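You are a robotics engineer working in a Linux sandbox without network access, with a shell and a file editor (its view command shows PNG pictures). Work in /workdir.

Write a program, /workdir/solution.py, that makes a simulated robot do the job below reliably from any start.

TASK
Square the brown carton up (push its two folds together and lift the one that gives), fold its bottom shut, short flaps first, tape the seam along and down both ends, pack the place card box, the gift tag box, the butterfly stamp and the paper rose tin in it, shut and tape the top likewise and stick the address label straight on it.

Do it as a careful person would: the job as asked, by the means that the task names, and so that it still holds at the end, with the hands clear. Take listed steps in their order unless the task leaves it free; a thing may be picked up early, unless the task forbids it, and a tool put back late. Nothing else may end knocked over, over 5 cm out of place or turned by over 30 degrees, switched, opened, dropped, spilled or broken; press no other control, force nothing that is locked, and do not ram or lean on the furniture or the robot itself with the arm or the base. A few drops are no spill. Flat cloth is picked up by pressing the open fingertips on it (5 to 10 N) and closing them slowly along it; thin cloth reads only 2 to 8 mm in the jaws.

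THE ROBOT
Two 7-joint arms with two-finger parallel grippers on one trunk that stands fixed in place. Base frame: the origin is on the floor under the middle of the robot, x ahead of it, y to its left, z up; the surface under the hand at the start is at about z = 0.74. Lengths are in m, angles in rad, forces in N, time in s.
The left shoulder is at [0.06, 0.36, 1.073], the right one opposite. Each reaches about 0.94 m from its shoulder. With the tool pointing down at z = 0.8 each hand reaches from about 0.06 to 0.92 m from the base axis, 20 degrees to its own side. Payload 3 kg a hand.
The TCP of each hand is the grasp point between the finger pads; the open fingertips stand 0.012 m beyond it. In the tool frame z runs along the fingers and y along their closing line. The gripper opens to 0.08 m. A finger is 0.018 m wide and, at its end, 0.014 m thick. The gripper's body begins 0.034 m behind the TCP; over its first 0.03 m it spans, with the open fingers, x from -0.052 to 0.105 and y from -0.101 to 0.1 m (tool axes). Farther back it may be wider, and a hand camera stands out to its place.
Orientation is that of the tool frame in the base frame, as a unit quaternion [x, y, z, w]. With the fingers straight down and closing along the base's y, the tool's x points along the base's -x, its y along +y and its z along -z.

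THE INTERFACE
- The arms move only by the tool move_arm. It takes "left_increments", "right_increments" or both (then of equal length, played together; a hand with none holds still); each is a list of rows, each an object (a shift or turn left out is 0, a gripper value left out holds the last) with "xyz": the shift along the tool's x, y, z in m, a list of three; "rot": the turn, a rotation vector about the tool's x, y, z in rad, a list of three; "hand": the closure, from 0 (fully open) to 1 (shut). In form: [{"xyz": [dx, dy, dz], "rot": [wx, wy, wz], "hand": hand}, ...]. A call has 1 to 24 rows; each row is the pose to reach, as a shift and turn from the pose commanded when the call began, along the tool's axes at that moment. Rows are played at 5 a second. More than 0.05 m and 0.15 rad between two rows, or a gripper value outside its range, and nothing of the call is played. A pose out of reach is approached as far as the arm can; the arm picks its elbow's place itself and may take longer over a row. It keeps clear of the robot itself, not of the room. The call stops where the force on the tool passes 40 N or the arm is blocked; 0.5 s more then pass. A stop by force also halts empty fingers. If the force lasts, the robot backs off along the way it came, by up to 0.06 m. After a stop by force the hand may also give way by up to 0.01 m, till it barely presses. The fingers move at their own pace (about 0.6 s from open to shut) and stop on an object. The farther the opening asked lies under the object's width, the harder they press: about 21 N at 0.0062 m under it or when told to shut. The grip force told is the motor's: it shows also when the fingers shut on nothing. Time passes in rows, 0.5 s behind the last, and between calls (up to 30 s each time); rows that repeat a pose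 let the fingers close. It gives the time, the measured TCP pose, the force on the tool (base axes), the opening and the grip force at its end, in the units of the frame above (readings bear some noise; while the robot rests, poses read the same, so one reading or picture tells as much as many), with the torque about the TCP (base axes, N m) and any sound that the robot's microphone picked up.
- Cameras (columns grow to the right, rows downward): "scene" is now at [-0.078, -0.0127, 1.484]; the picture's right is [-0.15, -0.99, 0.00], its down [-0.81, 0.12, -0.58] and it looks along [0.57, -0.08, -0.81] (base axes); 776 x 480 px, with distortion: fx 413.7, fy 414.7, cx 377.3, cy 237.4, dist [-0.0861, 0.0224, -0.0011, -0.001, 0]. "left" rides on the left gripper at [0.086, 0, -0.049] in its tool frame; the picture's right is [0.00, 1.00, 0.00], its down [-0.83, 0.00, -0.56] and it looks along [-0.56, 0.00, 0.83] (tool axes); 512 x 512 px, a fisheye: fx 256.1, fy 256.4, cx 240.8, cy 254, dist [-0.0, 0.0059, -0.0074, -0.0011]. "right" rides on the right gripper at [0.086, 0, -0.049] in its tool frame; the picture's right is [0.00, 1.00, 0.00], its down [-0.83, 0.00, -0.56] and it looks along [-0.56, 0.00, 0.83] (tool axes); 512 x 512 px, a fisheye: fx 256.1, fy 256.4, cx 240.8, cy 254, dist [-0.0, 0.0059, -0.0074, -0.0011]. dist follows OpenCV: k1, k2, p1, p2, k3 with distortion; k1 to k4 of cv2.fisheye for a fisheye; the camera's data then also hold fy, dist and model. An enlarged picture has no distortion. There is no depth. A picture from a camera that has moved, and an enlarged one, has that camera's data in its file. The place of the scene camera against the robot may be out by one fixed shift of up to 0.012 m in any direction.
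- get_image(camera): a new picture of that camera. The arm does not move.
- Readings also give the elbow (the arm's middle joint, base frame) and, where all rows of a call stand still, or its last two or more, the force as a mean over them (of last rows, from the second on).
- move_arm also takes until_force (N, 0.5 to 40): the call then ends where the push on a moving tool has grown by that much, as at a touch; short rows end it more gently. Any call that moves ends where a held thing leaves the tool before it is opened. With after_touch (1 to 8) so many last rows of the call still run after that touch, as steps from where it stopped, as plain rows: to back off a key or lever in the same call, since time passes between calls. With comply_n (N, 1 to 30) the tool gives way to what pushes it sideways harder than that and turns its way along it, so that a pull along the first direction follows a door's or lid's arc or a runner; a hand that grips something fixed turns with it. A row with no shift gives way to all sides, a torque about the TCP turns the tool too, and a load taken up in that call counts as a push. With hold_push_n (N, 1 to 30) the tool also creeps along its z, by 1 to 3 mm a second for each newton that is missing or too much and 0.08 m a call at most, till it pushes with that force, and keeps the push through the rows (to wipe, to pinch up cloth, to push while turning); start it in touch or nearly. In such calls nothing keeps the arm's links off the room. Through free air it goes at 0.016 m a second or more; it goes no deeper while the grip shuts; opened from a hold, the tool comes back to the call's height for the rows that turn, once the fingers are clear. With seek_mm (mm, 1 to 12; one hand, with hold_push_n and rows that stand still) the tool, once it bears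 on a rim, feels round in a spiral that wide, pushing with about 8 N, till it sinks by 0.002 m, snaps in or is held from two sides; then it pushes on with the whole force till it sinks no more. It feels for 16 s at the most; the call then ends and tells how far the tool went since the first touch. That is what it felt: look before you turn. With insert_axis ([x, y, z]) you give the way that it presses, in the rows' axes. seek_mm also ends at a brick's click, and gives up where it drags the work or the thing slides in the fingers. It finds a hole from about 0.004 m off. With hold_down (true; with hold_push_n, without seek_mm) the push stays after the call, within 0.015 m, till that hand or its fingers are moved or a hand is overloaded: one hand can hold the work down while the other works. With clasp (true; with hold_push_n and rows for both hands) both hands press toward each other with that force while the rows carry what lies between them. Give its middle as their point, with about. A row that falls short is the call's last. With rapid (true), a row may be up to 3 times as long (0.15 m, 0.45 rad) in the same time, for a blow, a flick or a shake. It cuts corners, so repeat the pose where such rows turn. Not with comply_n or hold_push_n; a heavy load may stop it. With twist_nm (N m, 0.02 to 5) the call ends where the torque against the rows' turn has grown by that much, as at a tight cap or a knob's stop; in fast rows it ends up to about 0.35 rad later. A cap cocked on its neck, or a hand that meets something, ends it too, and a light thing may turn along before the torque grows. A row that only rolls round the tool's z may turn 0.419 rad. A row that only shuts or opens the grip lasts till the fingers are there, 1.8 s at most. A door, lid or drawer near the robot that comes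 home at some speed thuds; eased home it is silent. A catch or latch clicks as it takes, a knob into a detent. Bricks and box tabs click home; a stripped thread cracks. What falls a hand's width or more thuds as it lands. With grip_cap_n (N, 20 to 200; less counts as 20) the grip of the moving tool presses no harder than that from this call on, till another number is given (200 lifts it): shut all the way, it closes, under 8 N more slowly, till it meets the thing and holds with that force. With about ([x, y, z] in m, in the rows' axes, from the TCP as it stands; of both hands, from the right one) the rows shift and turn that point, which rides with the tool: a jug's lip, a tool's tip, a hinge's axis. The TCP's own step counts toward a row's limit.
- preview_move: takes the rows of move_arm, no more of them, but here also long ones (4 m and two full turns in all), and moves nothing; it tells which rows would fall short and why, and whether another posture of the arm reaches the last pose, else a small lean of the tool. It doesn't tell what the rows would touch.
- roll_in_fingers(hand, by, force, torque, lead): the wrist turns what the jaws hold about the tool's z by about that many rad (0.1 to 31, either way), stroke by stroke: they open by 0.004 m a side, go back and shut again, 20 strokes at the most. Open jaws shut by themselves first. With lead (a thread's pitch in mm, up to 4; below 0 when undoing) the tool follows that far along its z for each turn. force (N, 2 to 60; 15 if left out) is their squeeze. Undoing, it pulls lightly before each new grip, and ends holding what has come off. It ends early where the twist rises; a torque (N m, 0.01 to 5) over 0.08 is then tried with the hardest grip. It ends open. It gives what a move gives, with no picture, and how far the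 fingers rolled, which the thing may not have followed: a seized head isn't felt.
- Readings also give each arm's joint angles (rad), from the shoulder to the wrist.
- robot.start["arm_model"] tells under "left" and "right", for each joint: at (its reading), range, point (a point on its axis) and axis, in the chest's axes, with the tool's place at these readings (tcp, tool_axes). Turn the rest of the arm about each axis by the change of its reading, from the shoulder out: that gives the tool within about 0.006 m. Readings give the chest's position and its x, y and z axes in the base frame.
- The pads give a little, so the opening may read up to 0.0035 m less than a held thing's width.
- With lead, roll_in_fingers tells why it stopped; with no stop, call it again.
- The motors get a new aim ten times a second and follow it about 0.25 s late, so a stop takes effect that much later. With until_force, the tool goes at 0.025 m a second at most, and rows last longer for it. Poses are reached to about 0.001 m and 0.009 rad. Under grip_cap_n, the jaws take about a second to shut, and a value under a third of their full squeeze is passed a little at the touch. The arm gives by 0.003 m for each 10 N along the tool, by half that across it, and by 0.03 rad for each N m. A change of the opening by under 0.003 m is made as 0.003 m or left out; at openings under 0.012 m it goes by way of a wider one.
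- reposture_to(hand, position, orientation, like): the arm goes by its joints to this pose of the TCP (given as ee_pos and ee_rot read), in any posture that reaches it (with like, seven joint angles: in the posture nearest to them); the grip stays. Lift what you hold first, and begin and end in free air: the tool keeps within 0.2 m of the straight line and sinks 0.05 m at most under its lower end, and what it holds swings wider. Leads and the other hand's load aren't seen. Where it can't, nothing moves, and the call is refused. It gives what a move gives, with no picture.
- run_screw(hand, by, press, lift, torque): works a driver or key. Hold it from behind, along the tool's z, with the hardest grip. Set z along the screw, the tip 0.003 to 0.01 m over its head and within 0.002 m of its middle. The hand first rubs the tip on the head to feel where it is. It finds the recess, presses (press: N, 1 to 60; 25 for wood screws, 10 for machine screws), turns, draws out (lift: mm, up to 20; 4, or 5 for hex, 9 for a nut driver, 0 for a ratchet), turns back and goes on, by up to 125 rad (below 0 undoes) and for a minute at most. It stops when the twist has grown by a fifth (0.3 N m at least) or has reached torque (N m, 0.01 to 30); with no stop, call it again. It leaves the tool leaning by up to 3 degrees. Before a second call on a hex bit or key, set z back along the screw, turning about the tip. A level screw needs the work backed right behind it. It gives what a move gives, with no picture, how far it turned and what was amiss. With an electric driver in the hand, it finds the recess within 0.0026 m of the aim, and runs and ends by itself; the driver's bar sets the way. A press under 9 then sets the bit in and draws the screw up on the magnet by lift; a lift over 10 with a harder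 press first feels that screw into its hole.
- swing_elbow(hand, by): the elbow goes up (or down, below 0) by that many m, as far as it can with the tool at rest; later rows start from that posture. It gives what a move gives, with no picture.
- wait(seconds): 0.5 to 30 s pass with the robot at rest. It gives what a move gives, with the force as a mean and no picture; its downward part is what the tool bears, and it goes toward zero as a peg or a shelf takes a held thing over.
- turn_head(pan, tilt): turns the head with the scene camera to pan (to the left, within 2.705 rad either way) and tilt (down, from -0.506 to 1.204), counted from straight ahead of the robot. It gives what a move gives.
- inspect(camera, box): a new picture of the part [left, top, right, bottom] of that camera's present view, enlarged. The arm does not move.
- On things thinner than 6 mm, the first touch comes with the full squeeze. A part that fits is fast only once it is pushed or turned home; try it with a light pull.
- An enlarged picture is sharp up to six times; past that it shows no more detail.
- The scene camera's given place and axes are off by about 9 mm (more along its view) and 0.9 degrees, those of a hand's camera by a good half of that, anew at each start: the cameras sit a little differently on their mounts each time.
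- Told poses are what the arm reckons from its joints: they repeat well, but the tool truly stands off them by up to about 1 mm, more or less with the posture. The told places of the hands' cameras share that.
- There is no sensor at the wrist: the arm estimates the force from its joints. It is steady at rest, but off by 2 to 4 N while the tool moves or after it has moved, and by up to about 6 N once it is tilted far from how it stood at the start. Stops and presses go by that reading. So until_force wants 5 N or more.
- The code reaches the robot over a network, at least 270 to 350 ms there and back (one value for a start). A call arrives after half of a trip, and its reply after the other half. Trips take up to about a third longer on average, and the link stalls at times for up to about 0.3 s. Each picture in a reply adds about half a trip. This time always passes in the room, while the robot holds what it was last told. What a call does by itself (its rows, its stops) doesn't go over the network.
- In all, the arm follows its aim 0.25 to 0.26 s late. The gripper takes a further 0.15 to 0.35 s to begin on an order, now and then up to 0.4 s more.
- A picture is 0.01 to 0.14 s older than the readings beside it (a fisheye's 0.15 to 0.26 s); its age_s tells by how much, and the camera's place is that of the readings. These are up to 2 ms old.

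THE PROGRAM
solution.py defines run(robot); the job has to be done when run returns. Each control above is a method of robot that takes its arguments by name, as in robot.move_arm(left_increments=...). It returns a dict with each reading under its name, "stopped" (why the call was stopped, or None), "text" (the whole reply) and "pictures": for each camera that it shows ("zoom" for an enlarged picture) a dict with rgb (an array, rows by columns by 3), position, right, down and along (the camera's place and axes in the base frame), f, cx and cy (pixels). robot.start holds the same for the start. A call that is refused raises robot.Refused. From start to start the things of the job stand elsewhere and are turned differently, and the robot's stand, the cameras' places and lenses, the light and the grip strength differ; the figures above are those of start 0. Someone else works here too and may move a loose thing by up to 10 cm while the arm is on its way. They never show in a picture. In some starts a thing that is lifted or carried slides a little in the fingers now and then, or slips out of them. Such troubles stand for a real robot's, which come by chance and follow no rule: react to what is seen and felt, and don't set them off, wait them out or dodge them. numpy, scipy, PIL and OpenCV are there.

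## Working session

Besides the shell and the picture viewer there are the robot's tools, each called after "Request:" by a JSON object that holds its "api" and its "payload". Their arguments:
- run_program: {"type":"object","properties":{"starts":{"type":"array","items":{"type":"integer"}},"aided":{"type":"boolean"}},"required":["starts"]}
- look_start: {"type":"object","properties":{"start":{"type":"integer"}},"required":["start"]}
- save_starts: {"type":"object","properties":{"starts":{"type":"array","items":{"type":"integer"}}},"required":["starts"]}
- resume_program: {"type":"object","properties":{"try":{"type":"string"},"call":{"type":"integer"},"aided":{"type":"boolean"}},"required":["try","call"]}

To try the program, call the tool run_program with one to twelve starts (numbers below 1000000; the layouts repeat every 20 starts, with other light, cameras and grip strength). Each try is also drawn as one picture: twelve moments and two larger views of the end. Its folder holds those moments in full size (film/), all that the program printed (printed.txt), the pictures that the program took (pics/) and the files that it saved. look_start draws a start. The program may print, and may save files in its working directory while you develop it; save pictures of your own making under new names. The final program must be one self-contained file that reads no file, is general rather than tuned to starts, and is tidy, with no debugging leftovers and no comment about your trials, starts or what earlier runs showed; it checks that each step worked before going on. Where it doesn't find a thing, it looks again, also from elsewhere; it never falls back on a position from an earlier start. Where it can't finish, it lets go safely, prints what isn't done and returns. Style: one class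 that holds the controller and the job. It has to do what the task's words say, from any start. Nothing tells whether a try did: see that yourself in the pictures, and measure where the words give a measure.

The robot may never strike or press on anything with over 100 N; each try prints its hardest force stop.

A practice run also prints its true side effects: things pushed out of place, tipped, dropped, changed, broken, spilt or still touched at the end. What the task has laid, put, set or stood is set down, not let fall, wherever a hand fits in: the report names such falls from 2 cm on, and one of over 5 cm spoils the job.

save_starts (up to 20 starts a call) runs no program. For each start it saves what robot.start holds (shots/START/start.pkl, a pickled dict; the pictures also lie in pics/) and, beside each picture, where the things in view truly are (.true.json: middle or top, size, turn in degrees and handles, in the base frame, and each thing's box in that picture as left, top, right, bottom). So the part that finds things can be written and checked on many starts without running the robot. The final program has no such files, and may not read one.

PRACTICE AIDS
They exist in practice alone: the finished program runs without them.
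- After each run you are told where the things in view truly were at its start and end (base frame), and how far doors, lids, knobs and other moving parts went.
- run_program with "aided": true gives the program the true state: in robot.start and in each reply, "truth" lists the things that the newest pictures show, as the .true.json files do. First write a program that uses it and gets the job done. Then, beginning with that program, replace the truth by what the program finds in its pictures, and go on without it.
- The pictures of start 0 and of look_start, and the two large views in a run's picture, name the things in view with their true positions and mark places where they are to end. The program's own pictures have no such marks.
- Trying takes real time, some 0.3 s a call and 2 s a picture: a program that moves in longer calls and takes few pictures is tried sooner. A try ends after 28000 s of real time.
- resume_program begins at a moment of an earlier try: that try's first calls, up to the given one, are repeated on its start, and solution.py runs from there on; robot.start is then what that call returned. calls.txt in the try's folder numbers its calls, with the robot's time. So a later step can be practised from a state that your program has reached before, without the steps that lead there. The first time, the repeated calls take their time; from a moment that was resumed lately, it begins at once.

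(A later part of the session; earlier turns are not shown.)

```bash
cd /workdir; ls src tools; wc -l src/*; cat src/10_move*
```

```text
src:
00_head.py
10_move.py
20_see.py
22_find.py
25_room.py
30_poses.py
40_carton.py
50_tape.py
60_pack.py
70_label.py
90_run.py

tools:
aik.py
brief.sh
build.py
cmp.py
j2.py
j3.py
j4.py
jl.py
jv.py
kin.py
ksim.py
last.sh
lay.py
lay2.py
layouts.pkl
lee.py
lee2.py
lim.py
mont.py
off.py
out.sh
p1.py
p10.py
p11.py
p12.py
p13.py
p14.py
p15.py
p16.py
p17.py
p18.py
p19.py
p2.py
p20.py
p21.py
p3.py
p4.py
p5.py
p6.py
p7.py
p8.py
p9.py
sheet.py
sub.py
v1.py
v2.py
v3.py
v4.py
v5.py
v6.py
v7.py
vis.py
  272 src/00_head.py
  223 src/10_move.py
   84 src/20_see.py
  170 src/22_find.py
   65 src/25_room.py
  134 src/30_poses.py
  249 src/40_carton.py
  221 src/50_tape.py
   73 src/60_pack.py
   80 src/70_label.py
   73 src/90_run.py
 1644 total
class CartonPacker:
    def __init__(self, robot):
        self.robot = robot
        self.state = dict(robot.start)
        self.arms = robot.start['arm_model']
        self.aim = {hand: self.pose(hand) for hand in SIDE}
        self.places = {}
        self.whites = {}
        self.mounts = {camera: (np.zeros(3), Rotation.identity()) for camera in ('scene', *SIDE)}
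        self.shapes = []  # those that the carton may have by now
        self.outsets = {hand: self.joints(hand) for hand in SIDE}  # the postures in which the last steps began
        self.jams = []  # outsets from which a hand fell short in the present action
        self.held = {}  # what each hand carries or holds down
        self.stray = None  # what has slipped out of a hand and is not found yet
        self.scene = None
        self.wall = None  # the y at which the table ends at the wall on the right
        self.gun_home = self.gun_left = None  # where the gun belongs, and where the hand last left it
        self.lowering = None  # the steps that lay the gun down when it hangs from the hand

    # ------------------------------------------------------------------ moving

    def call(self, control, **arguments):
        try:
            reply = getattr(self.robot, control)(**arguments)
        except self.robot.Refused as refusal:
            raise RuntimeError(f'{control} was refused: {refusal}') from refusal
        self.state.update(reply)
        return reply

    def pose(self, hand):
        return np.array(self.state[f'{hand}_ee_pos']), Rotation.from_quat(self.state[f'{hand}_ee_rot'])

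    def force(self, hand):
        return np.array(self.state[f'{hand}_force'])

    def gap(self, hand):
        return self.state[f'{hand}_finger_gap']

    def joints(self, hand):
        return np.array([self.state[f'{hand}_joint angles']])

    def arrived(self, hand):
        """Whether the hand is at its aim, allowing for how far the arm gives under load."""
        (point, attitude), (aim, aimed) = self.pose(hand), self.aim[hand]
        return (np.linalg.norm(point - aim) < 0.006 + np.linalg.norm(self.force(hand)) / 2200
                and (attitude.inv() * aimed).magnitude() < 0.08)

    def increments(self, hands, steps, **closure):
        """Steps as the robot takes them: from the present aim and along the tool's axes."""
        rows = {}
        for hand in hands:
            origin, back = self.aim[hand][0], self.aim[hand][1].inv()
            rows[f'{hand}_increments'] = [
                {'xyz': back.apply(step[hand][0] - origin).tolist(), 'rot': (back * step[hand][1]).as_rotvec().tolist(),
                 **closure} for step in steps if hand in step]
        return rows

    def move(self, *steps, pace=0.045, gap=None, dwell=0, roughly=False, **options):
        """Goes through the steps in straight lines, pace m a row.

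        Returns False if until_force ended it or if, going roughly, a hand fell short."""
        hands = [hand for hand in SIDE if any(hand in step for step in steps)]
        rows = rows_through({hand: self.aim[hand] for hand in hands}, steps, pace)
        rows += rows[-1:] * dwell
        closure = {} if gap is None else {'hand': 1 - gap / 0.08}
        for first in range(0, len(rows), 24):
            batch = rows[first:first + 24]
            stopped = self.call('move_arm', **self.increments(hands, batch, **closure), **options)['stopped'] or ''
            self.aim.update(batch[-1])
            short = [hand for hand in hands if not self.arrived(hand)]
            if stopped or short:
                self.aim.update({hand: self.pose(hand) for hand in SIDE if hand in hands or f'{hand} hand' in stopped})
            self.check_loads(stopped)
            if 'left the tool' in stopped:  # it was only brushed, not carried
                row = int(re.search(r'row (\d+)', stopped)[1])
                return self.move(*rows[first + row - 1:], pace=pace, gap=gap, roughly=roughly, **options)
            if 'until_force' in options if stopped else short and roughly:
                return False
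            if stopped or short:
                self.jams += [(hand, self.outsets[hand]) for hand in short]
                raise RuntimeError(stopped or f'the {short[0]} hand fell short of its pose')
        return True

    def check_loads(self, stopped):
        """Raises if a thing has slipped out of a hand, and notes where that was."""
        widths = {'gun': HANDLE, **{name: size[1] for name, size in GOODS.items()}}
        for hand, name in list(self.held.items()):
            gone = 'left the tool' in stopped and f'{hand} hand' in stopped
            if gone or self.gap(hand) < widths.get(name, 0) - 0.008:
                del self.held[hand]
                self.stray, self.lowering = name, None
                self.places[name] = np.append(self.pose(hand)[0][:2], (TABLE, 0))
                raise RuntimeError(f'the {name} slipped out of the {hand} hand')

    def shift(self, hands, by, **options):
        return self.move(shifted({hand: self.aim[hand] for hand in hands}, by), **options)

    def grip(self, hand, gap, **options):
        self.move({hand: self.aim[hand]}, gap=gap, dwell=3, **options)

    def press(self, hand, direction, force, most):
        """Goes on along a direction until the hand is pushed back with that force or the work gives way.

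        Tells how far it went."""
        free, gone, given = self.force(hand), 0.0, 0.0
        while (missing := force - (free - self.force(hand)) @ direction) > 0 and given < 0.0025:
            if gone > most:
                raise RuntimeError(f'the {hand} hand found nothing to press on')
            stride = np.clip(missing / 2200, 0.0008, 0.003)
            self.shift([hand], stride * direction)
            gone, given = gone + stride, given + stride * (missing < force / 2)
        return gone

    def repose(self, hand, pose, like):
        """Goes through free air by the joints, into the posture nearest to the given one. Tells whether it can."""
        try:
            reply = self.robot.reposture_to(hand=hand, position=pose[0].tolist(),
                                            orientation=pose[1].as_quat().tolist(), like=list(like))
        except self.robot.Refused:
            return False
        self.state.update(reply)
        self.aim[hand] = self.pose(hand)
        self.check_loads(reply['stopped'] or '')
        if reply['stopped']:
            raise RuntimeError(reply['stopped'])
        return True

    def toward(self, hand, joints, pose):
        """Brings rows of joint angles nearer to a pose by the least change, as the robot does.

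        Also tells what leeway each had: at the joints' limits, to keep the elbow up and out of view, to keep the
        arm off the wall on its right, and between the bulges of its forearm and its shoulder."""
        arm, side = self.arms[hand], SIDE[hand]
        spin, shift, points, axes = np.eye(3), np.array(self.state['chest position']), [], []
        for point, axis, angles in zip(arm['point'], arm['axis'], (joints - arm['at']).T):
            points.append(shift + spin @ point)
            axes.append(spin @ unit(axis))
            spin = spin @ Rotation.from_rotvec(np.outer(angles, unit(axis))).as_matrix()
            shift = points[-1] - spin @ point
        tcp, attitude = shift + spin @ arm['tcp'], Rotation.from_matrix(spin @ np.transpose(arm['tool_axes']))
        miss = np.c_[pose[0] - tcp, (pose[1] * attitude.inv()).as_rotvec()]
        slopes = np.stack([np.hstack(np.broadcast_arrays(np.cross(axis, tcp - point), axis))
                           for point, axis in zip(points, axes)], 1)
        change = (slopes @ np.linalg.solve(slopes.swapaxes(1, 2) @ slopes + 1e-4 * np.eye(6), miss[..., None]))[..., 0]
        (low, high), elbow = np.transpose(arm['range']), points[3]
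        forearm = points[5] + axes[4] * ((elbow - points[5]) * axes[4]).sum(1, keepdims=True)
        bulges = np.min([np.linalg.norm(points[5] - side * 0.09 * axes[5] - points[1] + out * axes[1], axis=1)
                         for out in (-0.075, 0.075)], axis=0)
        leeway = np.c_[joints - low, high - joints, 3 * (side * elbow[:, 1] - 0.15), 3 * (elbow[:, 2] - 1),
                       6 * (np.minimum(elbow[:, 1] - 0.015, forearm[:, 1]) - self.wall - 0.01), 6 * (bulges - 0.13),
                       1 - 20 * np.linalg.norm(miss, axis=1)]
        return joints + change / np.maximum(np.abs(change).max(1, keepdims=True) / 0.5, 1), leeway

    def strain(self, hand, joints, pose, steps):
        """How near the arm comes to its limits on its way from a pose through the steps, for each posture to start in.

        Each limit that it reaches counts as 1; those that it passes count more, and so does a jam from that posture.
        As the arm may swing its elbow a little otherwise, the postures on either side count too."""
        jammed = sum(np.abs(joints - outset).max(1) < 0.5 for other, outset in self.jams if other == hand)
        least, joints = np.inf, np.vstack([joints + swing * np.eye(7)[2] for swing in (-0.2, 0, 0.2)])
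        for row in rows_through({hand: pose}, steps):
            joints, leeway = self.toward(hand, self.toward(hand, joints, row[hand])[0], row[hand])
            least = np.minimum(least, leeway)
        strain = (np.exp(-np.maximum(least, 0) / LEEWAY) - np.minimum(least, 0) / LEEWAY).sum(1)
        return np.average(np.minimum(strain, 12).reshape(3, -1), axis=0, weights=(1, 4, 1)) + 2 * jammed

    def prepare(self, hand, pose, steps, most=np.inf):
        """Goes to a pose in another posture if the arm has too little leeway to take the steps from there as it is.

        No joint turns by more than most for that."""
        self.outsets[hand] = self.joints(hand)
        as_it_is = self.strain(hand, self.joints(hand), self.aim[hand], [{hand: pose}, *steps])[0]
        if as_it_is < 0.2:
            return
        low, high = np.clip(np.transpose(self.arms[hand]['range']), self.joints(hand) - most, self.joints(hand) + most)
        postures = np.random.default_rng(0).uniform(low, high, (400, 7))
        for _ in range(25):
            postures, leeway = self.toward(hand, np.clip(postures, low, high), pose)
        postures = postures[(leeway.min(1) > 0) & (leeway[:, -1] > 0.9)]
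        if not len(postures):
            return
        strain = self.strain(hand, postures, pose, [{hand: pose}, *steps])
        strain += 0.02 * np.abs(postures - self.joints(hand)).sum(1) + (postures[:, 1] < -0.6)  # shoulder turned over
        while strain.min() < as_it_is - 0.05:
            best = postures[strain.argmin()]
            if self.repose(hand, pose, best):
                self.outsets[hand] = self.joints(hand)
                return
            strain[np.abs(postures - best).max(1) < 0.5] = np.inf

    def carry(self, hand, *steps):
        """Takes a load through the steps, if need be with the elbow swung or from higher up in another posture."""
        self.prepare(hand, self.aim[hand], steps, most=0.8)
        if self.strain(hand, self.joints(hand), self.aim[hand], steps)[0] > 2.5:
            self.rise([hand], 1.15)
            self.prepare(hand, overhead(steps[0], 1.15)[hand], steps)
        self.move(steps[0], *steps)

    def rise(self, hands, height=1.05):
        low = {hand: self.aim[hand] for hand in hands if self.aim[hand][0][2] < height - 0.005}
        if low and not self.move(overhead(low, height), roughly=True):
            if min(self.aim[hand][0][2] for hand in low) < height - 0.06:
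                raise RuntimeError('a hand cannot be raised')

    def rest(self, hands=tuple(SIDE)):
        """Takes the empty hands up and to the sides, out of the scene camera's view of the work."""
        hands = [hand for hand in hands if hand not in self.held]
        if not hands:
            return
        homes = {hand: (np.array([0.6, 0.4 * SIDE[hand], 1.08]), DOWN) for hand in hands}
        raised = overhead({hand: self.aim[hand] for hand in hands}, 1.08)
        parted = {hand: (point + SIDE[hand] * np.clip(0.25 - SIDE[hand] * point[1], 0, 0.1) * Y, attitude)
                  for hand, (point, attitude) in raised.items()}
        self.move(raised, raised, parted, roughly=True)
        for hand in hands:
            if self.aim[hand][0][2] < 1.0:
                self.move(overhead({hand: self.aim[hand]}, 1.08), roughly=True)
            far = np.abs(self.joints(hand) - AT_REST).max() > 0.6
            if far and not self.repose(hand, homes[hand], AT_REST):
                self.move({hand: (homes[hand][0], self.aim[hand][1])}, roughly=True)
                self.repose(hand, homes[hand], AT_REST)
        self.move(homes)
```

```bash
cd /workdir; cat src/90_run* src/70_label*
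```

```text
    # ------------------------------------------------------------------ the job

    def steps(self):
        """What is to be done, each step with its actions. An action that fails can be begun again."""
        return [('find the things', self.survey),
                ('square the carton up', self.make_room, self.square_up),
                ('stand it bottom up', self.stand_up),
                ('fold the bottom shut', lambda: self.fold_flaps(BOTTOM_UP, 0)),
                ('tape the bottom', *self.taping(BOTTOM_UP)),
                ('turn the carton over', self.lay_down, self.set_upright),
                ('spread the top flaps', self.spread_flaps),
                *((f'pack the {name}', lambda name=name: self.pack(name)) for name in GOODS),
                ('fold the top shut', lambda: self.fold_flaps(UPRIGHT, SPREAD)),
                ('tape the top', *self.taping(UPRIGHT), self.tidy_gun),
                ('stick the label on', self.lay_label, self.smooth_label)]

    def let_go(self):
        """Puts back what the hands carry, lets go of all else and takes them away."""
        for hand in SIDE:
            name = self.held.get(hand)
            if name == 'gun':
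                self.shift([hand], 0.06 * Z - 0.06 * heading(self.places['carton'][3] + 90), pace=0.01)
                self.put_gun_down()
            elif name in GOODS:
                self.put_back(name)
            elif name is None:
                self.shift([hand], 0.02 * Z, pace=0.005, gap=min(self.gap(hand) + 0.015, 0.08), roughly=True)
        if 'left' in self.held:
            self.release_flaps()
        self.rest()

    def put_label_back(self, hand):
        place = within(self.places['feeder'], (0.02, 0, 0, 0))
        self.make_way(hand)
        self.hover(place, self.laying(hand)[0], 0.02, None)
        self.play(place, *self.laying(hand), pace=0.005)
        self.release_label(hand, place)
        self.rest()

    def attempt(self, action):
        self.jams = []
        for _ in range(3):
            try:
                if self.stray:
                    self.find_stray()
                action()
                return True
            except RuntimeError as trouble:
                if not self.recover(trouble):
                    break
        return False

    def recover(self, trouble):
        print(f'Trouble: {trouble}.')
        for _ in range(3):
            try:
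                self.let_go()
                return True
            except RuntimeError as error:
                print(f'Trouble in letting go: {error}.')
        return False

    def run(self):
        steps = self.steps()
        while steps and all(self.attempt(action) for action in steps[0][1:]):
            steps.pop(0)
        for hand in [hand for hand, name in self.held.items() if name == 'label']:
            self.attempt(lambda: self.put_label_back(hand))
        print('Not done: ' + ', '.join(step[0] for step in steps) + '.' if steps else 'The job is done.')


def run(robot):
    CartonPacker(robot).run()
    # ------------------------------------------------------------------ the label

    def make_way(self, hand):
        """Takes the right hand away from the feeder if the left one is to work there."""
        if hand == 'left':
            self.move({'right': (np.array([0.7, -0.5, 1.17]), DOWN)})

    def peel_label(self):
        """Slips a finger under the label's overhanging end, pinches it and draws it off the feeder."""
        for _ in range(4):
            place = self.places['label']
            near = np.linalg.norm(wrist('left', placed(place, self.at_label('left', -0.054, 0))['left'])) < 0.675
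            hand = 'left' if near else 'right'
            steps = [self.at_label(hand, *row) for row in (
                (-0.054, -0.004), (-0.036, -0.004), (-0.036, 0.014), (-0.048, 0.032), (-0.048, 0.1))]
            self.make_way(hand)
            self.hover(place, steps[0], 0.05, 0.032, course(place, steps))
            if not self.see('label', self.look(hand)):
                self.rest()
                self.find('label')
            elif apart(self.places['label'], place) < 0.012:
                place = self.places['label']
                self.play(place, *steps[:2], pace=0.01)
                self.play(place, steps[2], pace=0.003, gap=0.012)
                self.grip(hand, 0)
                self.play(place, *steps[3:], pace=0.005)
                self.held[hand] = 'label'
                self.rise([hand])
                if not self.see('label', self.look('scene', place), 0.03):
                    return hand
                del self.held[hand]
        raise RuntimeError('the label could not be peeled off')

    def laying(self, hand):
        """The steps that set the label's free end down and then lower the rest."""
        return [self.at_label(hand, 0.059 - 0.0855 * np.cos(angle), 0.013 + 0.0855 * np.sin(angle))
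                for angle in np.radians((55, 40, 25, 12, 4))]

    def release_label(self, hand, place):
        """Opens the upper finger and draws the lower one out from under the label."""
        del self.held[hand]
        self.shift([hand], self.aim[hand][1].apply(-0.005 * Y), gap=0.01, pace=0.002, dwell=2)
        self.shift([hand], -0.03 * heading(place[3]), pace=0.002)
        self.shift([hand], 0.05 * Z - 0.02 * heading(place[3]), pace=0.02)

    def lay_label(self):
        """Lays the label on the carton. It clings to the finger, so the other hand holds it down meanwhile."""
        hand = next(iter(self.held), None) or self.peel_label()
        other, place = OTHER[hand], LABEL_PLACE * (1, 1, 1, -SIDE[hand])
        for _ in range(3):
            steps = course(place, self.laying(hand))
            goal = within(self.approach('carton', steps[0], 0.02, None, course(self.places['carton'], steps)), place)
            self.play(goal, *self.laying(hand), pace=0.005)
            self.hover(goal, self.on_label(other, 0.08, 0, 38), 0.04, 0.02)
            self.play(goal, self.on_label(other, 0.037, 0.018, 38), self.on_label(other, 0.037, 0.009, 38), pace=0.008)
            self.press(other, -Z, 10, 0.015)
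            self.release_label(hand, goal)
            self.play(goal, self.on_label(other, 0.045, 0.03, 38), pace=0.005)
            self.rest()
            self.places['laid label'] = goal
            if self.see('laid label', self.look('scene', goal), 0.03):
                return
            self.grip(hand, 0)
            self.held[hand] = 'label'
        raise RuntimeError('the label does not stay on the carton')

    def smooth_label(self):
        """Presses the label on, spot by spot, and looks whether it is straight."""
        place = self.places['laid label']
        place[3], hand = place[3] % 180, 'left' if place[1] > 0 else 'right'
        self.hover(place, self.on_label(hand, 0, 0), 0.03, 0.02)
        self.play(place, self.on_label(hand, 0.014, 0.003), pace=0.01)
        level = 0.003 - self.press(hand, -Z, 9, 0.015)
        for along in (0.014, 0.043, -0.014, -0.043):
            self.play(place, *(self.on_label(hand, along, height) for height in (0.004, level, level, level, 0.004)),
                      pace=0.003)
        self.rest()
        if apart(self.find('laid label'), within(self.find('carton'), LABEL_PLACE)) > 0.02:
            raise RuntimeError('the label is not straight in its place')
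```

```bash
cd /workdir; cat src/60_pack* src/50_tape* src/25_room*
```

```text
    # ------------------------------------------------------------------ the goods

    def grasps(self, name, cartons):
        """The ways round in which a thing can be gripped, and their merits with the open carton at each of the places.

        What counts is room for the hand, reach, and little turning on the way to the carton."""
        (length, width, _), place, steps, merits = GOODS[name], self.places[name], [], []
        for yaw in range(0, 360, 180 if length > width else 90 if SEARCH[name][0] else 15):
            steps.append(placed(np.array([0, 0, 0, yaw]), self.at_goods(name)))
            step = placed(place, steps[-1])
            hand = self.swept([step, backed(step, 0.04)])
            room = np.minimum(self.room_left('open carton', cartons, hand),
                              self.room(hand, np.zeros((1, 4)), ['leaflet']))
            stretch = max(np.linalg.norm(wrist('left', step['left'])) - 0.76, 0)
            merits.append(np.minimum(room, 0.02) - abs(wrap(place[3] + yaw - 165)) / 20000 - stretch)
        return steps, np.array(merits)

    def best_grasp(self, name):
        steps, merits = self.grasps(name, self.places['carton'][None])
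        return steps[merits.argmax()]

    def set_down(self, step):
        """Lowers what the left hand carries until it stands, at about this step, and lets go."""
        self.move(shifted(step, 0.025 * Z), pace=0.015)
        self.move(shifted(step, -0.002 * Z), pace=0.002, until_force=6)
        self.grip('left', GOODS[self.held.pop('left')][1] + 0.012)
        self.shift(['left'], 0.03 * Z, pace=0.01)
        self.rise(['left'])

    def pack(self, name):
        width, (_, _, x, z) = GOODS[name][1], STOWAGE[name]
        spares = (0.016, 0.014, 0.01, 0.005, 0.01, 0.005)  # ever less, in case a finger lands on a neighbour
        if not any(self.grasp(name, self.best_grasp(name), width, spare=spare) for spare in spares):
            raise RuntimeError(f'the {name} could not be gripped')
        self.held['left'] = name
        self.shift(['left'], 0.04 * Z, pace=0.01)
        stowed = placed(np.array([x, 0, z, 180]), self.at_goods(name))
        self.set_down(placed(self.approach('carton', stowed, 0.2 - z, None), stowed))
        del self.places[name]

    def topple(self, name):
        """Grips a thing that stands on its edge, leans it past its balance to the side with more room, and lets go."""
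        def leant(angle):
            pivot, spin = np.sign(angle) * width / 2 * Y, turn(X, -angle)
            return {'left': (pivot + spin.apply((height - 0.003) * Z - pivot) + 0.003 * Z, spin * attitude)}

        (_, height, width), place = GOODS[self.stray], self.places[name]
        attitude = frame(-Z, -np.copysign(1, heading(place[3])[0]) * X)
        others = {*self.around_carton(), 'carton'} - {self.stray, 'board'}
        angle = max((-42, 42), key=lambda angle: self.room(self.swept([leant(angle)]), place[None], others)[0])
        if self.grasp(name, leant(0), width, [placed(place, leant(angle))], tolerance=0.02):
            leaning_over = [leant(share * angle) for share in (0.25, 0.5, 0.75, 1)]
            self.play(self.places[name], *leaning_over, pace=0.004, until_force=12)
            self.grip('left', width + 0.025)
            self.move(backed({'left': self.aim['left']}, 0.05), pace=0.01)
        self.rest(['left'])

    def lay_flat(self, name):
        """Looks from above at a thing that has fallen, and topples it if it has landed on its edge."""
        for _ in range(4):
            view = self.view('left', name)
            self.move(shifted(view, 0.12 * Z), view, gap=0.08)
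            name = self.lie(self.look('left'), 0.07, 0.006)
            if name == self.stray:
                return
            self.topple(name)
        raise RuntimeError(f'the {self.stray} does not lie flat')

    def put_back(self, name):
        place, step = self.places[name], self.best_grasp(name)
        self.hover(place, step, 0.06, None)
        self.set_down(placed(place, step))

    # ------------------------------------------------------------------ the tape

    def grasp(self, name, step, width, onward=(), spare=0.022, tolerance=0.008):
        """Takes a step onto a thing and grips it. Gives up if the hand's camera shows it elsewhere than it was."""
        hand, = step
        place, opening, before = self.places[name], width + spare, backed(step, 0.04)
        self.hover(place, step, 0.09, opening, onward)
        if not self.see(name, self.look(hand)):
            self.rest()
            self.find(name)
            return False
        if apart(self.places[name], place) > 0.012:
            return False
        place = self.places[name]
        self.play(place, before)
        if (self.play(place, step, pace=0.005, until_force=14)
                and self.see(name, self.look(hand), shown=0.7) and apart(self.places[name], place) < tolerance):
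            self.places[name] = place
            self.grip(hand, 0)
            if abs(self.gap(hand) - width) < 0.006:
                return True
            self.grip(hand, opening)
        self.play(place, before, pace=0.01)
        return False

    def gun_stand(self, steps, *others, home=None, work=np.zeros((0, 4))):
        """The nearest place for the gun, or the one nearest to home, with room for steps on it and for other work."""
        gun, things = self.places['gun'], {*self.around_carton(), *others} - {'gun'}
        places = self.grid(gun, np.arange(-26, 27) * 0.005, np.arange(-16, 17) * 0.005, np.arange(-2, 3) * 6)
        way = apart(places, gun)
        room = np.min([self.room_to_slide(GUN_FOOT, gun, places, things), self.room(self.swept(steps), places, things),
                       self.room(self.swept([self.on_handle()]), places, things) + (way == 0),
                       self.room(self.beads(disc(0, 0, 0.02, 0)), places, ['table edge']),
                       self.room_left('gun', places, work)], axis=0)
        strain = 0.05 * way + self.cramp(steps, places, GUN_SPAN) / 4
        merit = np.minimum(room, 0.012) - (strain if home is None else apart(places, home) / 5)
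        return gun if merit[way.argmin()] > merit.max() - 0.004 else places[merit.argmax()]

    def grasp_gun(self, step, onward):
        gripped = self.grasp('gun', step, HANDLE, onward)
        if gripped and apart(self.places['gun'], self.gun_left) > 0.025:
            self.gun_home = self.places['gun']  # someone else has put it there
        return gripped

    def slide_gun(self, choose):
        """Slides the gun over the table to the place that choose gives, unless it is there."""
        for _ in range(6):
            goal, step = choose(), self.on_handle()
            if apart(goal, self.places['gun']) == 0:
                return
            if self.grasp_gun(step, [placed(goal, step)]):
                self.play(goal, step, pace=0.006)
                self.grip('right', 2 * HANDLE)
                self.places['gun'] = self.gun_left = goal
                self.shift(['right'], 0.03 * Z)
                return
        raise RuntimeError('the gun could not be moved')

    def over_gun(self, place, other):
        """The lowest step over the gun's place from which it can swing to another step and meet nothing."""
        (point, attitude), things = self.at_gun(*GUN_HELD)['right'], self.around_carton() - {'gun'}
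        corners = np.vstack([block(*part[:4], z, count=3)[:, :3] for part in BULK['gun'] for z in (0, part[4])])
        balls = np.vstack([self.beads(attitude.inv().apply(corners - point)), HAND])
        for height in (0.12, 0.16, 0.2, 0.24):
            step = placed(place, {'right': (point + height * Z, attitude)})
            way = [{'right': blend(step['right'], other['right'], share)} for share in np.linspace(0, 1, 11)]
            if self.room(self.swept(way, balls), np.zeros((1, 4)), things)[0] > 0.025:
                break
        return step

    def take_gun(self, goal):
        """Picks the gun up and carries it to a step."""
        step = self.at_gun(*GUN_HELD)
        for _ in range(6):
            self.slide_gun(lambda: self.gun_stand([step], 'site', 'carton'))
            if self.grasp_gun(step, [self.over_gun(self.places['gun'], goal), goal]):
                self.held['right'], self.gun_left = 'gun', self.places['gun']
                self.shift(['right'], 0.04 * Z, pace=0.008)
                return self.move(self.over_gun(self.places['gun'], goal), goal)
        raise RuntimeError('the gun could not be gripped')

    def put_gun_down(self):
        place, step = self.gun_left, self.at_gun(*GUN_HELD)
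        if self.lowering:
            self.carry('right', *self.lowering[:2])
            self.move(*self.lowering[2:], pace=0.012)
        else:
            self.carry('right', self.over_gun(place, self.aim), placed(place, shifted(step, 0.05 * Z)))
            self.play(place, shifted(step, -0.002 * Z), pace=0.0025, until_force=14)
        del self.held['right']
        self.places['gun'], self.lowering = place, None
        self.grip('right', 2 * HANDLE)
        self.move(backed({'right': self.aim['right']}, 0.06), pace=0.02)

    def right_gun(self, name):
        """Leaves the fallen gun if it lies well near its stand; else slides it there, or lifts it if it has to."""
        place, stand, things = self.places[name], self.gun_left, {*self.around_carton(), 'carton'} - {'gun'}
        free = abs(place[3] - stand[3]) < 70 and self.room_to_slide(GUN_FOOT, place, stand[None], things)[0] > 0
        if name == 'gun' and apart(place, stand) < 0.06:
            self.gun_left = place
        elif name == 'gun' and free:
            self.gun_left = place
            self.slide_gun(lambda: stand)
            self.rest()
        else:
            self.retrieve_gun(name)

    def retrieve_gun(self, name):
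        """Lifts the fallen gun by its butt, so that it hangs nose down, and lays it right side up near its stand."""
        def plan(facing):
            step = shifted(self.at_butt(facing), -DROOP * Z * (name != 'gun'))
            laid = facing if name == 'gun' else -facing
            arc = [self.at_butt(laid, angle) for angle in range(80, -1, -8)]
            self.places['gun'] = self.gun_left
            goal = self.gun_stand(arc[::2], 'carton')
            merit = sum(min(self.room(self.swept([end]), there, things)[0], 0.01) - self.cramp([end], there, 0.3)[0]
                        for end, there in ((step, place[None]), (arc[-1], goal[None])))
            return merit, facing, step, goal, course(goal, [self.hanging(laid, 0), shifted(arc[0], 0.03 * Z), *arc])

        things = {*self.around_carton(), 'carton'} - {'gun'}
        for _ in range(4):
            place = self.places[name]
            _, facing, step, goal, lowering = max(plan(1), plan(-1))
            self.places[name] = place
            lifted, plumb = course(place, [self.hanging(facing, HANG), self.hanging(facing, 0)])
            way = [lifted, plumb, *self.swivel(plumb, lowering[0])]
            if self.grasp(name, step, HANDLE, way + lowering, tolerance=0.035):
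                self.held['right'], self.gun_left, self.lowering = 'gun', goal, lowering
                self.move(lifted, pace=0.012)
                self.move(*way[1:], pace=0.02)
                self.put_gun_down()
                self.rest()
                self.gun_left = self.find('gun')
                return
        raise RuntimeError('the fallen gun could not be gripped')

    @staticmethod
    def swivel(start, end):
        """Steps between two of the right hand, which points down, that turn it the way round that its wrist allows."""
        (point, attitude), (goal, _) = start['right'], end['right']
        first, last = (np.degrees(np.arctan2(*step['right'][1].apply(X)[1::-1])) for step in (start, end))
        angle = wrap(last - 280) - wrap(first - 280)
        return [{'right': (point + share * (goal - point), turn(Z, share * angle) * attitude)}
                for share in (0.33, 0.67)]

    def tidy_gun(self):
        """Brings the gun back to where it belongs."""
        for _ in range(2):
            if apart(self.find('gun'), self.gun_home) > 0.025:
                self.slide_gun(lambda: self.gun_stand([self.on_handle()], 'carton', home=self.gun_home))
                self.rest()

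    def hold_shut(self, mid):
        """Presses the long flaps down with the left hand, on the half of the seam that is not taped next."""
        top = mid + LID
        place = self.approach('carton', self.on_seam(top), 0.11, 0.08)
        self.play(place, self.on_seam(top + 0.06), pace=0.012)
        self.play(place, self.on_seam(top + 0.008), pace=0.005, gap=0.06)
        self.held['left'], self.shapes = 'flaps', standing(mid, 90)
        self.see('carton', self.look('scene', place), 0.03, shown=0.5)
        self.shapes = standing(mid, 42) + standing(mid, 90)

    def release_flaps(self):
        del self.held['left']
        self.shift(['left'], 0.06 * Z, pace=0.01)

    def stroke(self, top):
        """Rolls tape from the middle of the seam to its right end and on down the end wall."""
        def steps(*rows):
            return [placed(place, self.with_roller(along, top + height, lean)) for along, height, lean in rows]

        def roll(*rows, pace):
            self.move(*steps(*rows), pace=pace)

        place = self.places['carton']
        self.take_gun(*steps((0.17, 0.08, 45)))
        whole = steps((-0.012, 0.04, 30), (-0.012, 0, 30), (0.111, 0, 50), (0.125, 0, 80), (0.118, -0.06, 80),
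                      (0.21, 0.04, 55))
        self.prepare('right', self.aim['right'], whole, most=0.8)
        roll((-0.012, 0.04, 30), pace=0.045)
        roll((-0.012, 0.017, 30), pace=0.006)
        level = 0.017 - self.press('right', -Z, 7.5, 0.025)
        roll((0.04, level, 35), (0.08, level, 43), (0.111, level, 50), pace=0.01)
        roll((0.119, level + 0.001, 65), (0.125, level, 80), (0.129, level - 0.004, 80), (0.129, level - 0.011, 80),
             pace=0.004)
        wall = 0.129 - self.press('right', heading(place[3] + 90), 6, 0.022)
        roll((wall, level - 0.06, 80), (wall, level - 0.06, 80), (wall + 0.01, level - 0.06, 80), pace=0.005)
        roll((0.17, -0.03, 72), (0.21, 0.04, 55), pace=0.02)

    def taped(self, top):
        """Whether the tape, which is redder than the card, covers the right half of the seam and runs down the end."""
        self.hover(self.places['carton'], {'right': (np.array([0, -0.15, top]), frame(-Z, -Y))}, 0.1, 0.08)
        picture = self.look('right')
        if not self.see('carton', picture):
            return False
        rgb = cv2.GaussianBlur(picture['rgb'].astype(np.float32), (0, 0), 1) / picture['white']
        redness = np.log((rgb[..., 0] + 0.02) / (rgb[..., 1] + 0.02))
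        line = np.array([(0, -y, top) for y in np.arange(0, 0.106, 0.005)]
                        + [(0, -END, top - depth) for depth in np.arange(0.012, 0.046, 0.004)])
        tints = {x: self.sample(picture, redness, spot(self.places['carton'], line + x * X))
                 for x in (-0.042, -0.011, 0.011, 0.042)}
        lead = np.minimum(tints[-0.011] - tints[-0.042], tints[0.011] - tints[0.042])
        return median_filter(lead, 3).min() > 0.06

    def tape_half(self, mid):
        for _ in range(3):
            if self.taped(mid + LID):
                return self.leave(self.places['carton'], standing(mid, 90), 0)
            self.rest()
            self.hold_shut(mid)
            self.stroke(mid + LID)
            self.put_gun_down()
            self.release_flaps()
            self.rest(['left'])
        raise RuntimeError('the tape does not hold')

    def taping(self, mid):
        """The arm can roll tape toward the right only, so the carton is turned for the second half of the seam."""
        return (lambda: self.tape_half(mid), lambda: self.turn_on(mid, 1, 100, -80),
                lambda: self.turn_on(mid, -1, 0, 0), lambda: self.tape_half(mid))

    # ------------------------------------------------------------------ finding room

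    @staticmethod
    def swept(steps, balls=HAND):
        """The balls that the hands fill in these steps."""
        return np.vstack([np.c_[point + attitude.apply(balls[:, :3]), balls[:, 3]]
                          for step in steps for point, attitude in step.values()])

    @staticmethod
    def beads(outline):
        return np.c_[outline[:, :3], np.zeros(len(outline))]

    def around_carton(self):
        return (BULK.keys() & self.places.keys()) - {'flat carton', 'carton', 'site', 'table edge'}

    @staticmethod
    def clearance(balls, places, there, blocks):
        """How far balls that are put at each of the places stay from blocks: 0.03 at most, below 0 if they overlap."""
        least = np.full(len(places), 0.03)
        origins = (places[:, 0] - there[0] + 1j * (places[:, 1] - there[1])) * np.exp(-1j * np.radians(there[3]))
        spins = np.exp(1j * np.radians(places[:, 3] - there[3]))
        for x0, x1, y0, y1, height in blocks:
            over = np.maximum(places[0, 2] + balls[:, 2] - there[2] - height, 0)
            low = over - balls[:, 3] < 0.03
            if low.any():
                points = origins[:, None] + spins[:, None] * (balls[low, 0] + 1j * balls[low, 1])
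                beside = np.abs(points - np.clip(points.real, x0, x1) - 1j * np.clip(points.imag, y0, y1))
                inside = np.min([points.real - x0, x1 - points.real, points.imag - y0, y1 - points.imag], axis=0)
                away = np.hypot(beside, over[low]) - np.maximum(inside, 0) * (over[low] == 0)
                least = np.minimum(least, (away - balls[low, 3]).min(1))
        return least

    def room(self, balls, places, names):
        """How far balls of a thing's frame stay from the named things, with that thing at each of the places."""
        return np.min([self.clearance(balls, places, self.places[name], BULK[name]) for name in names], axis=0)

    def room_left(self, name, places, balls):
        """How far balls of the base frame stay from a thing if that is put at each of the places."""
        origins = -np.exp(-1j * np.radians(places[:, 3])) * (places[:, 0] + 1j * places[:, 1])
        return self.clearance(balls, np.c_[origins.real, origins.imag, -places[:, 2:]], np.zeros(4), BULK[name])

    def room_to_slide(self, outline, start, places, names):
        """The room that an outline has at each of the places, and on its straight way there."""
        return np.min([self.room(self.beads(outline), start + share * (places - start), names) + leeway
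                       for share, leeway in ((0.33, 0.008), (0.67, 0.008), (1, 0.002))], axis=0)

    @staticmethod
    def cramp(steps, places, least):
        """By how much a wrist comes nearer to its shoulder than least, if the hands take the steps at each place."""
        origins, spins = places[:, 0] + 1j * places[:, 1], np.exp(1j * np.radians(places[:, 3]))
        spans = [np.abs(origins + spins * complex(*(point + attitude.apply(WRIST))[:2])
                        - complex(SHOULDER[0], SIDE[hand] * SHOULDER[1]))
                 for step in steps for hand, (point, attitude) in step.items()]
        return np.maximum(least - np.min(spans, axis=0), 0)

    @staticmethod
    def roomiest(places, room, strain):
        """The place with the most room for the least strain. The last few millimetres of room count most."""
        return places[np.argmax(np.minimum(room, 0.02) + 4 * np.minimum(room - 0.008, 0) - strain)]

    @staticmethod
    def grid(place, x, y, yaw):
        """All places that lie off a place by one of the offsets each in x, y and yaw."""
        return place + np.stack(np.meshgrid(x, y, 0, yaw), -1).reshape(-1, 4)
```

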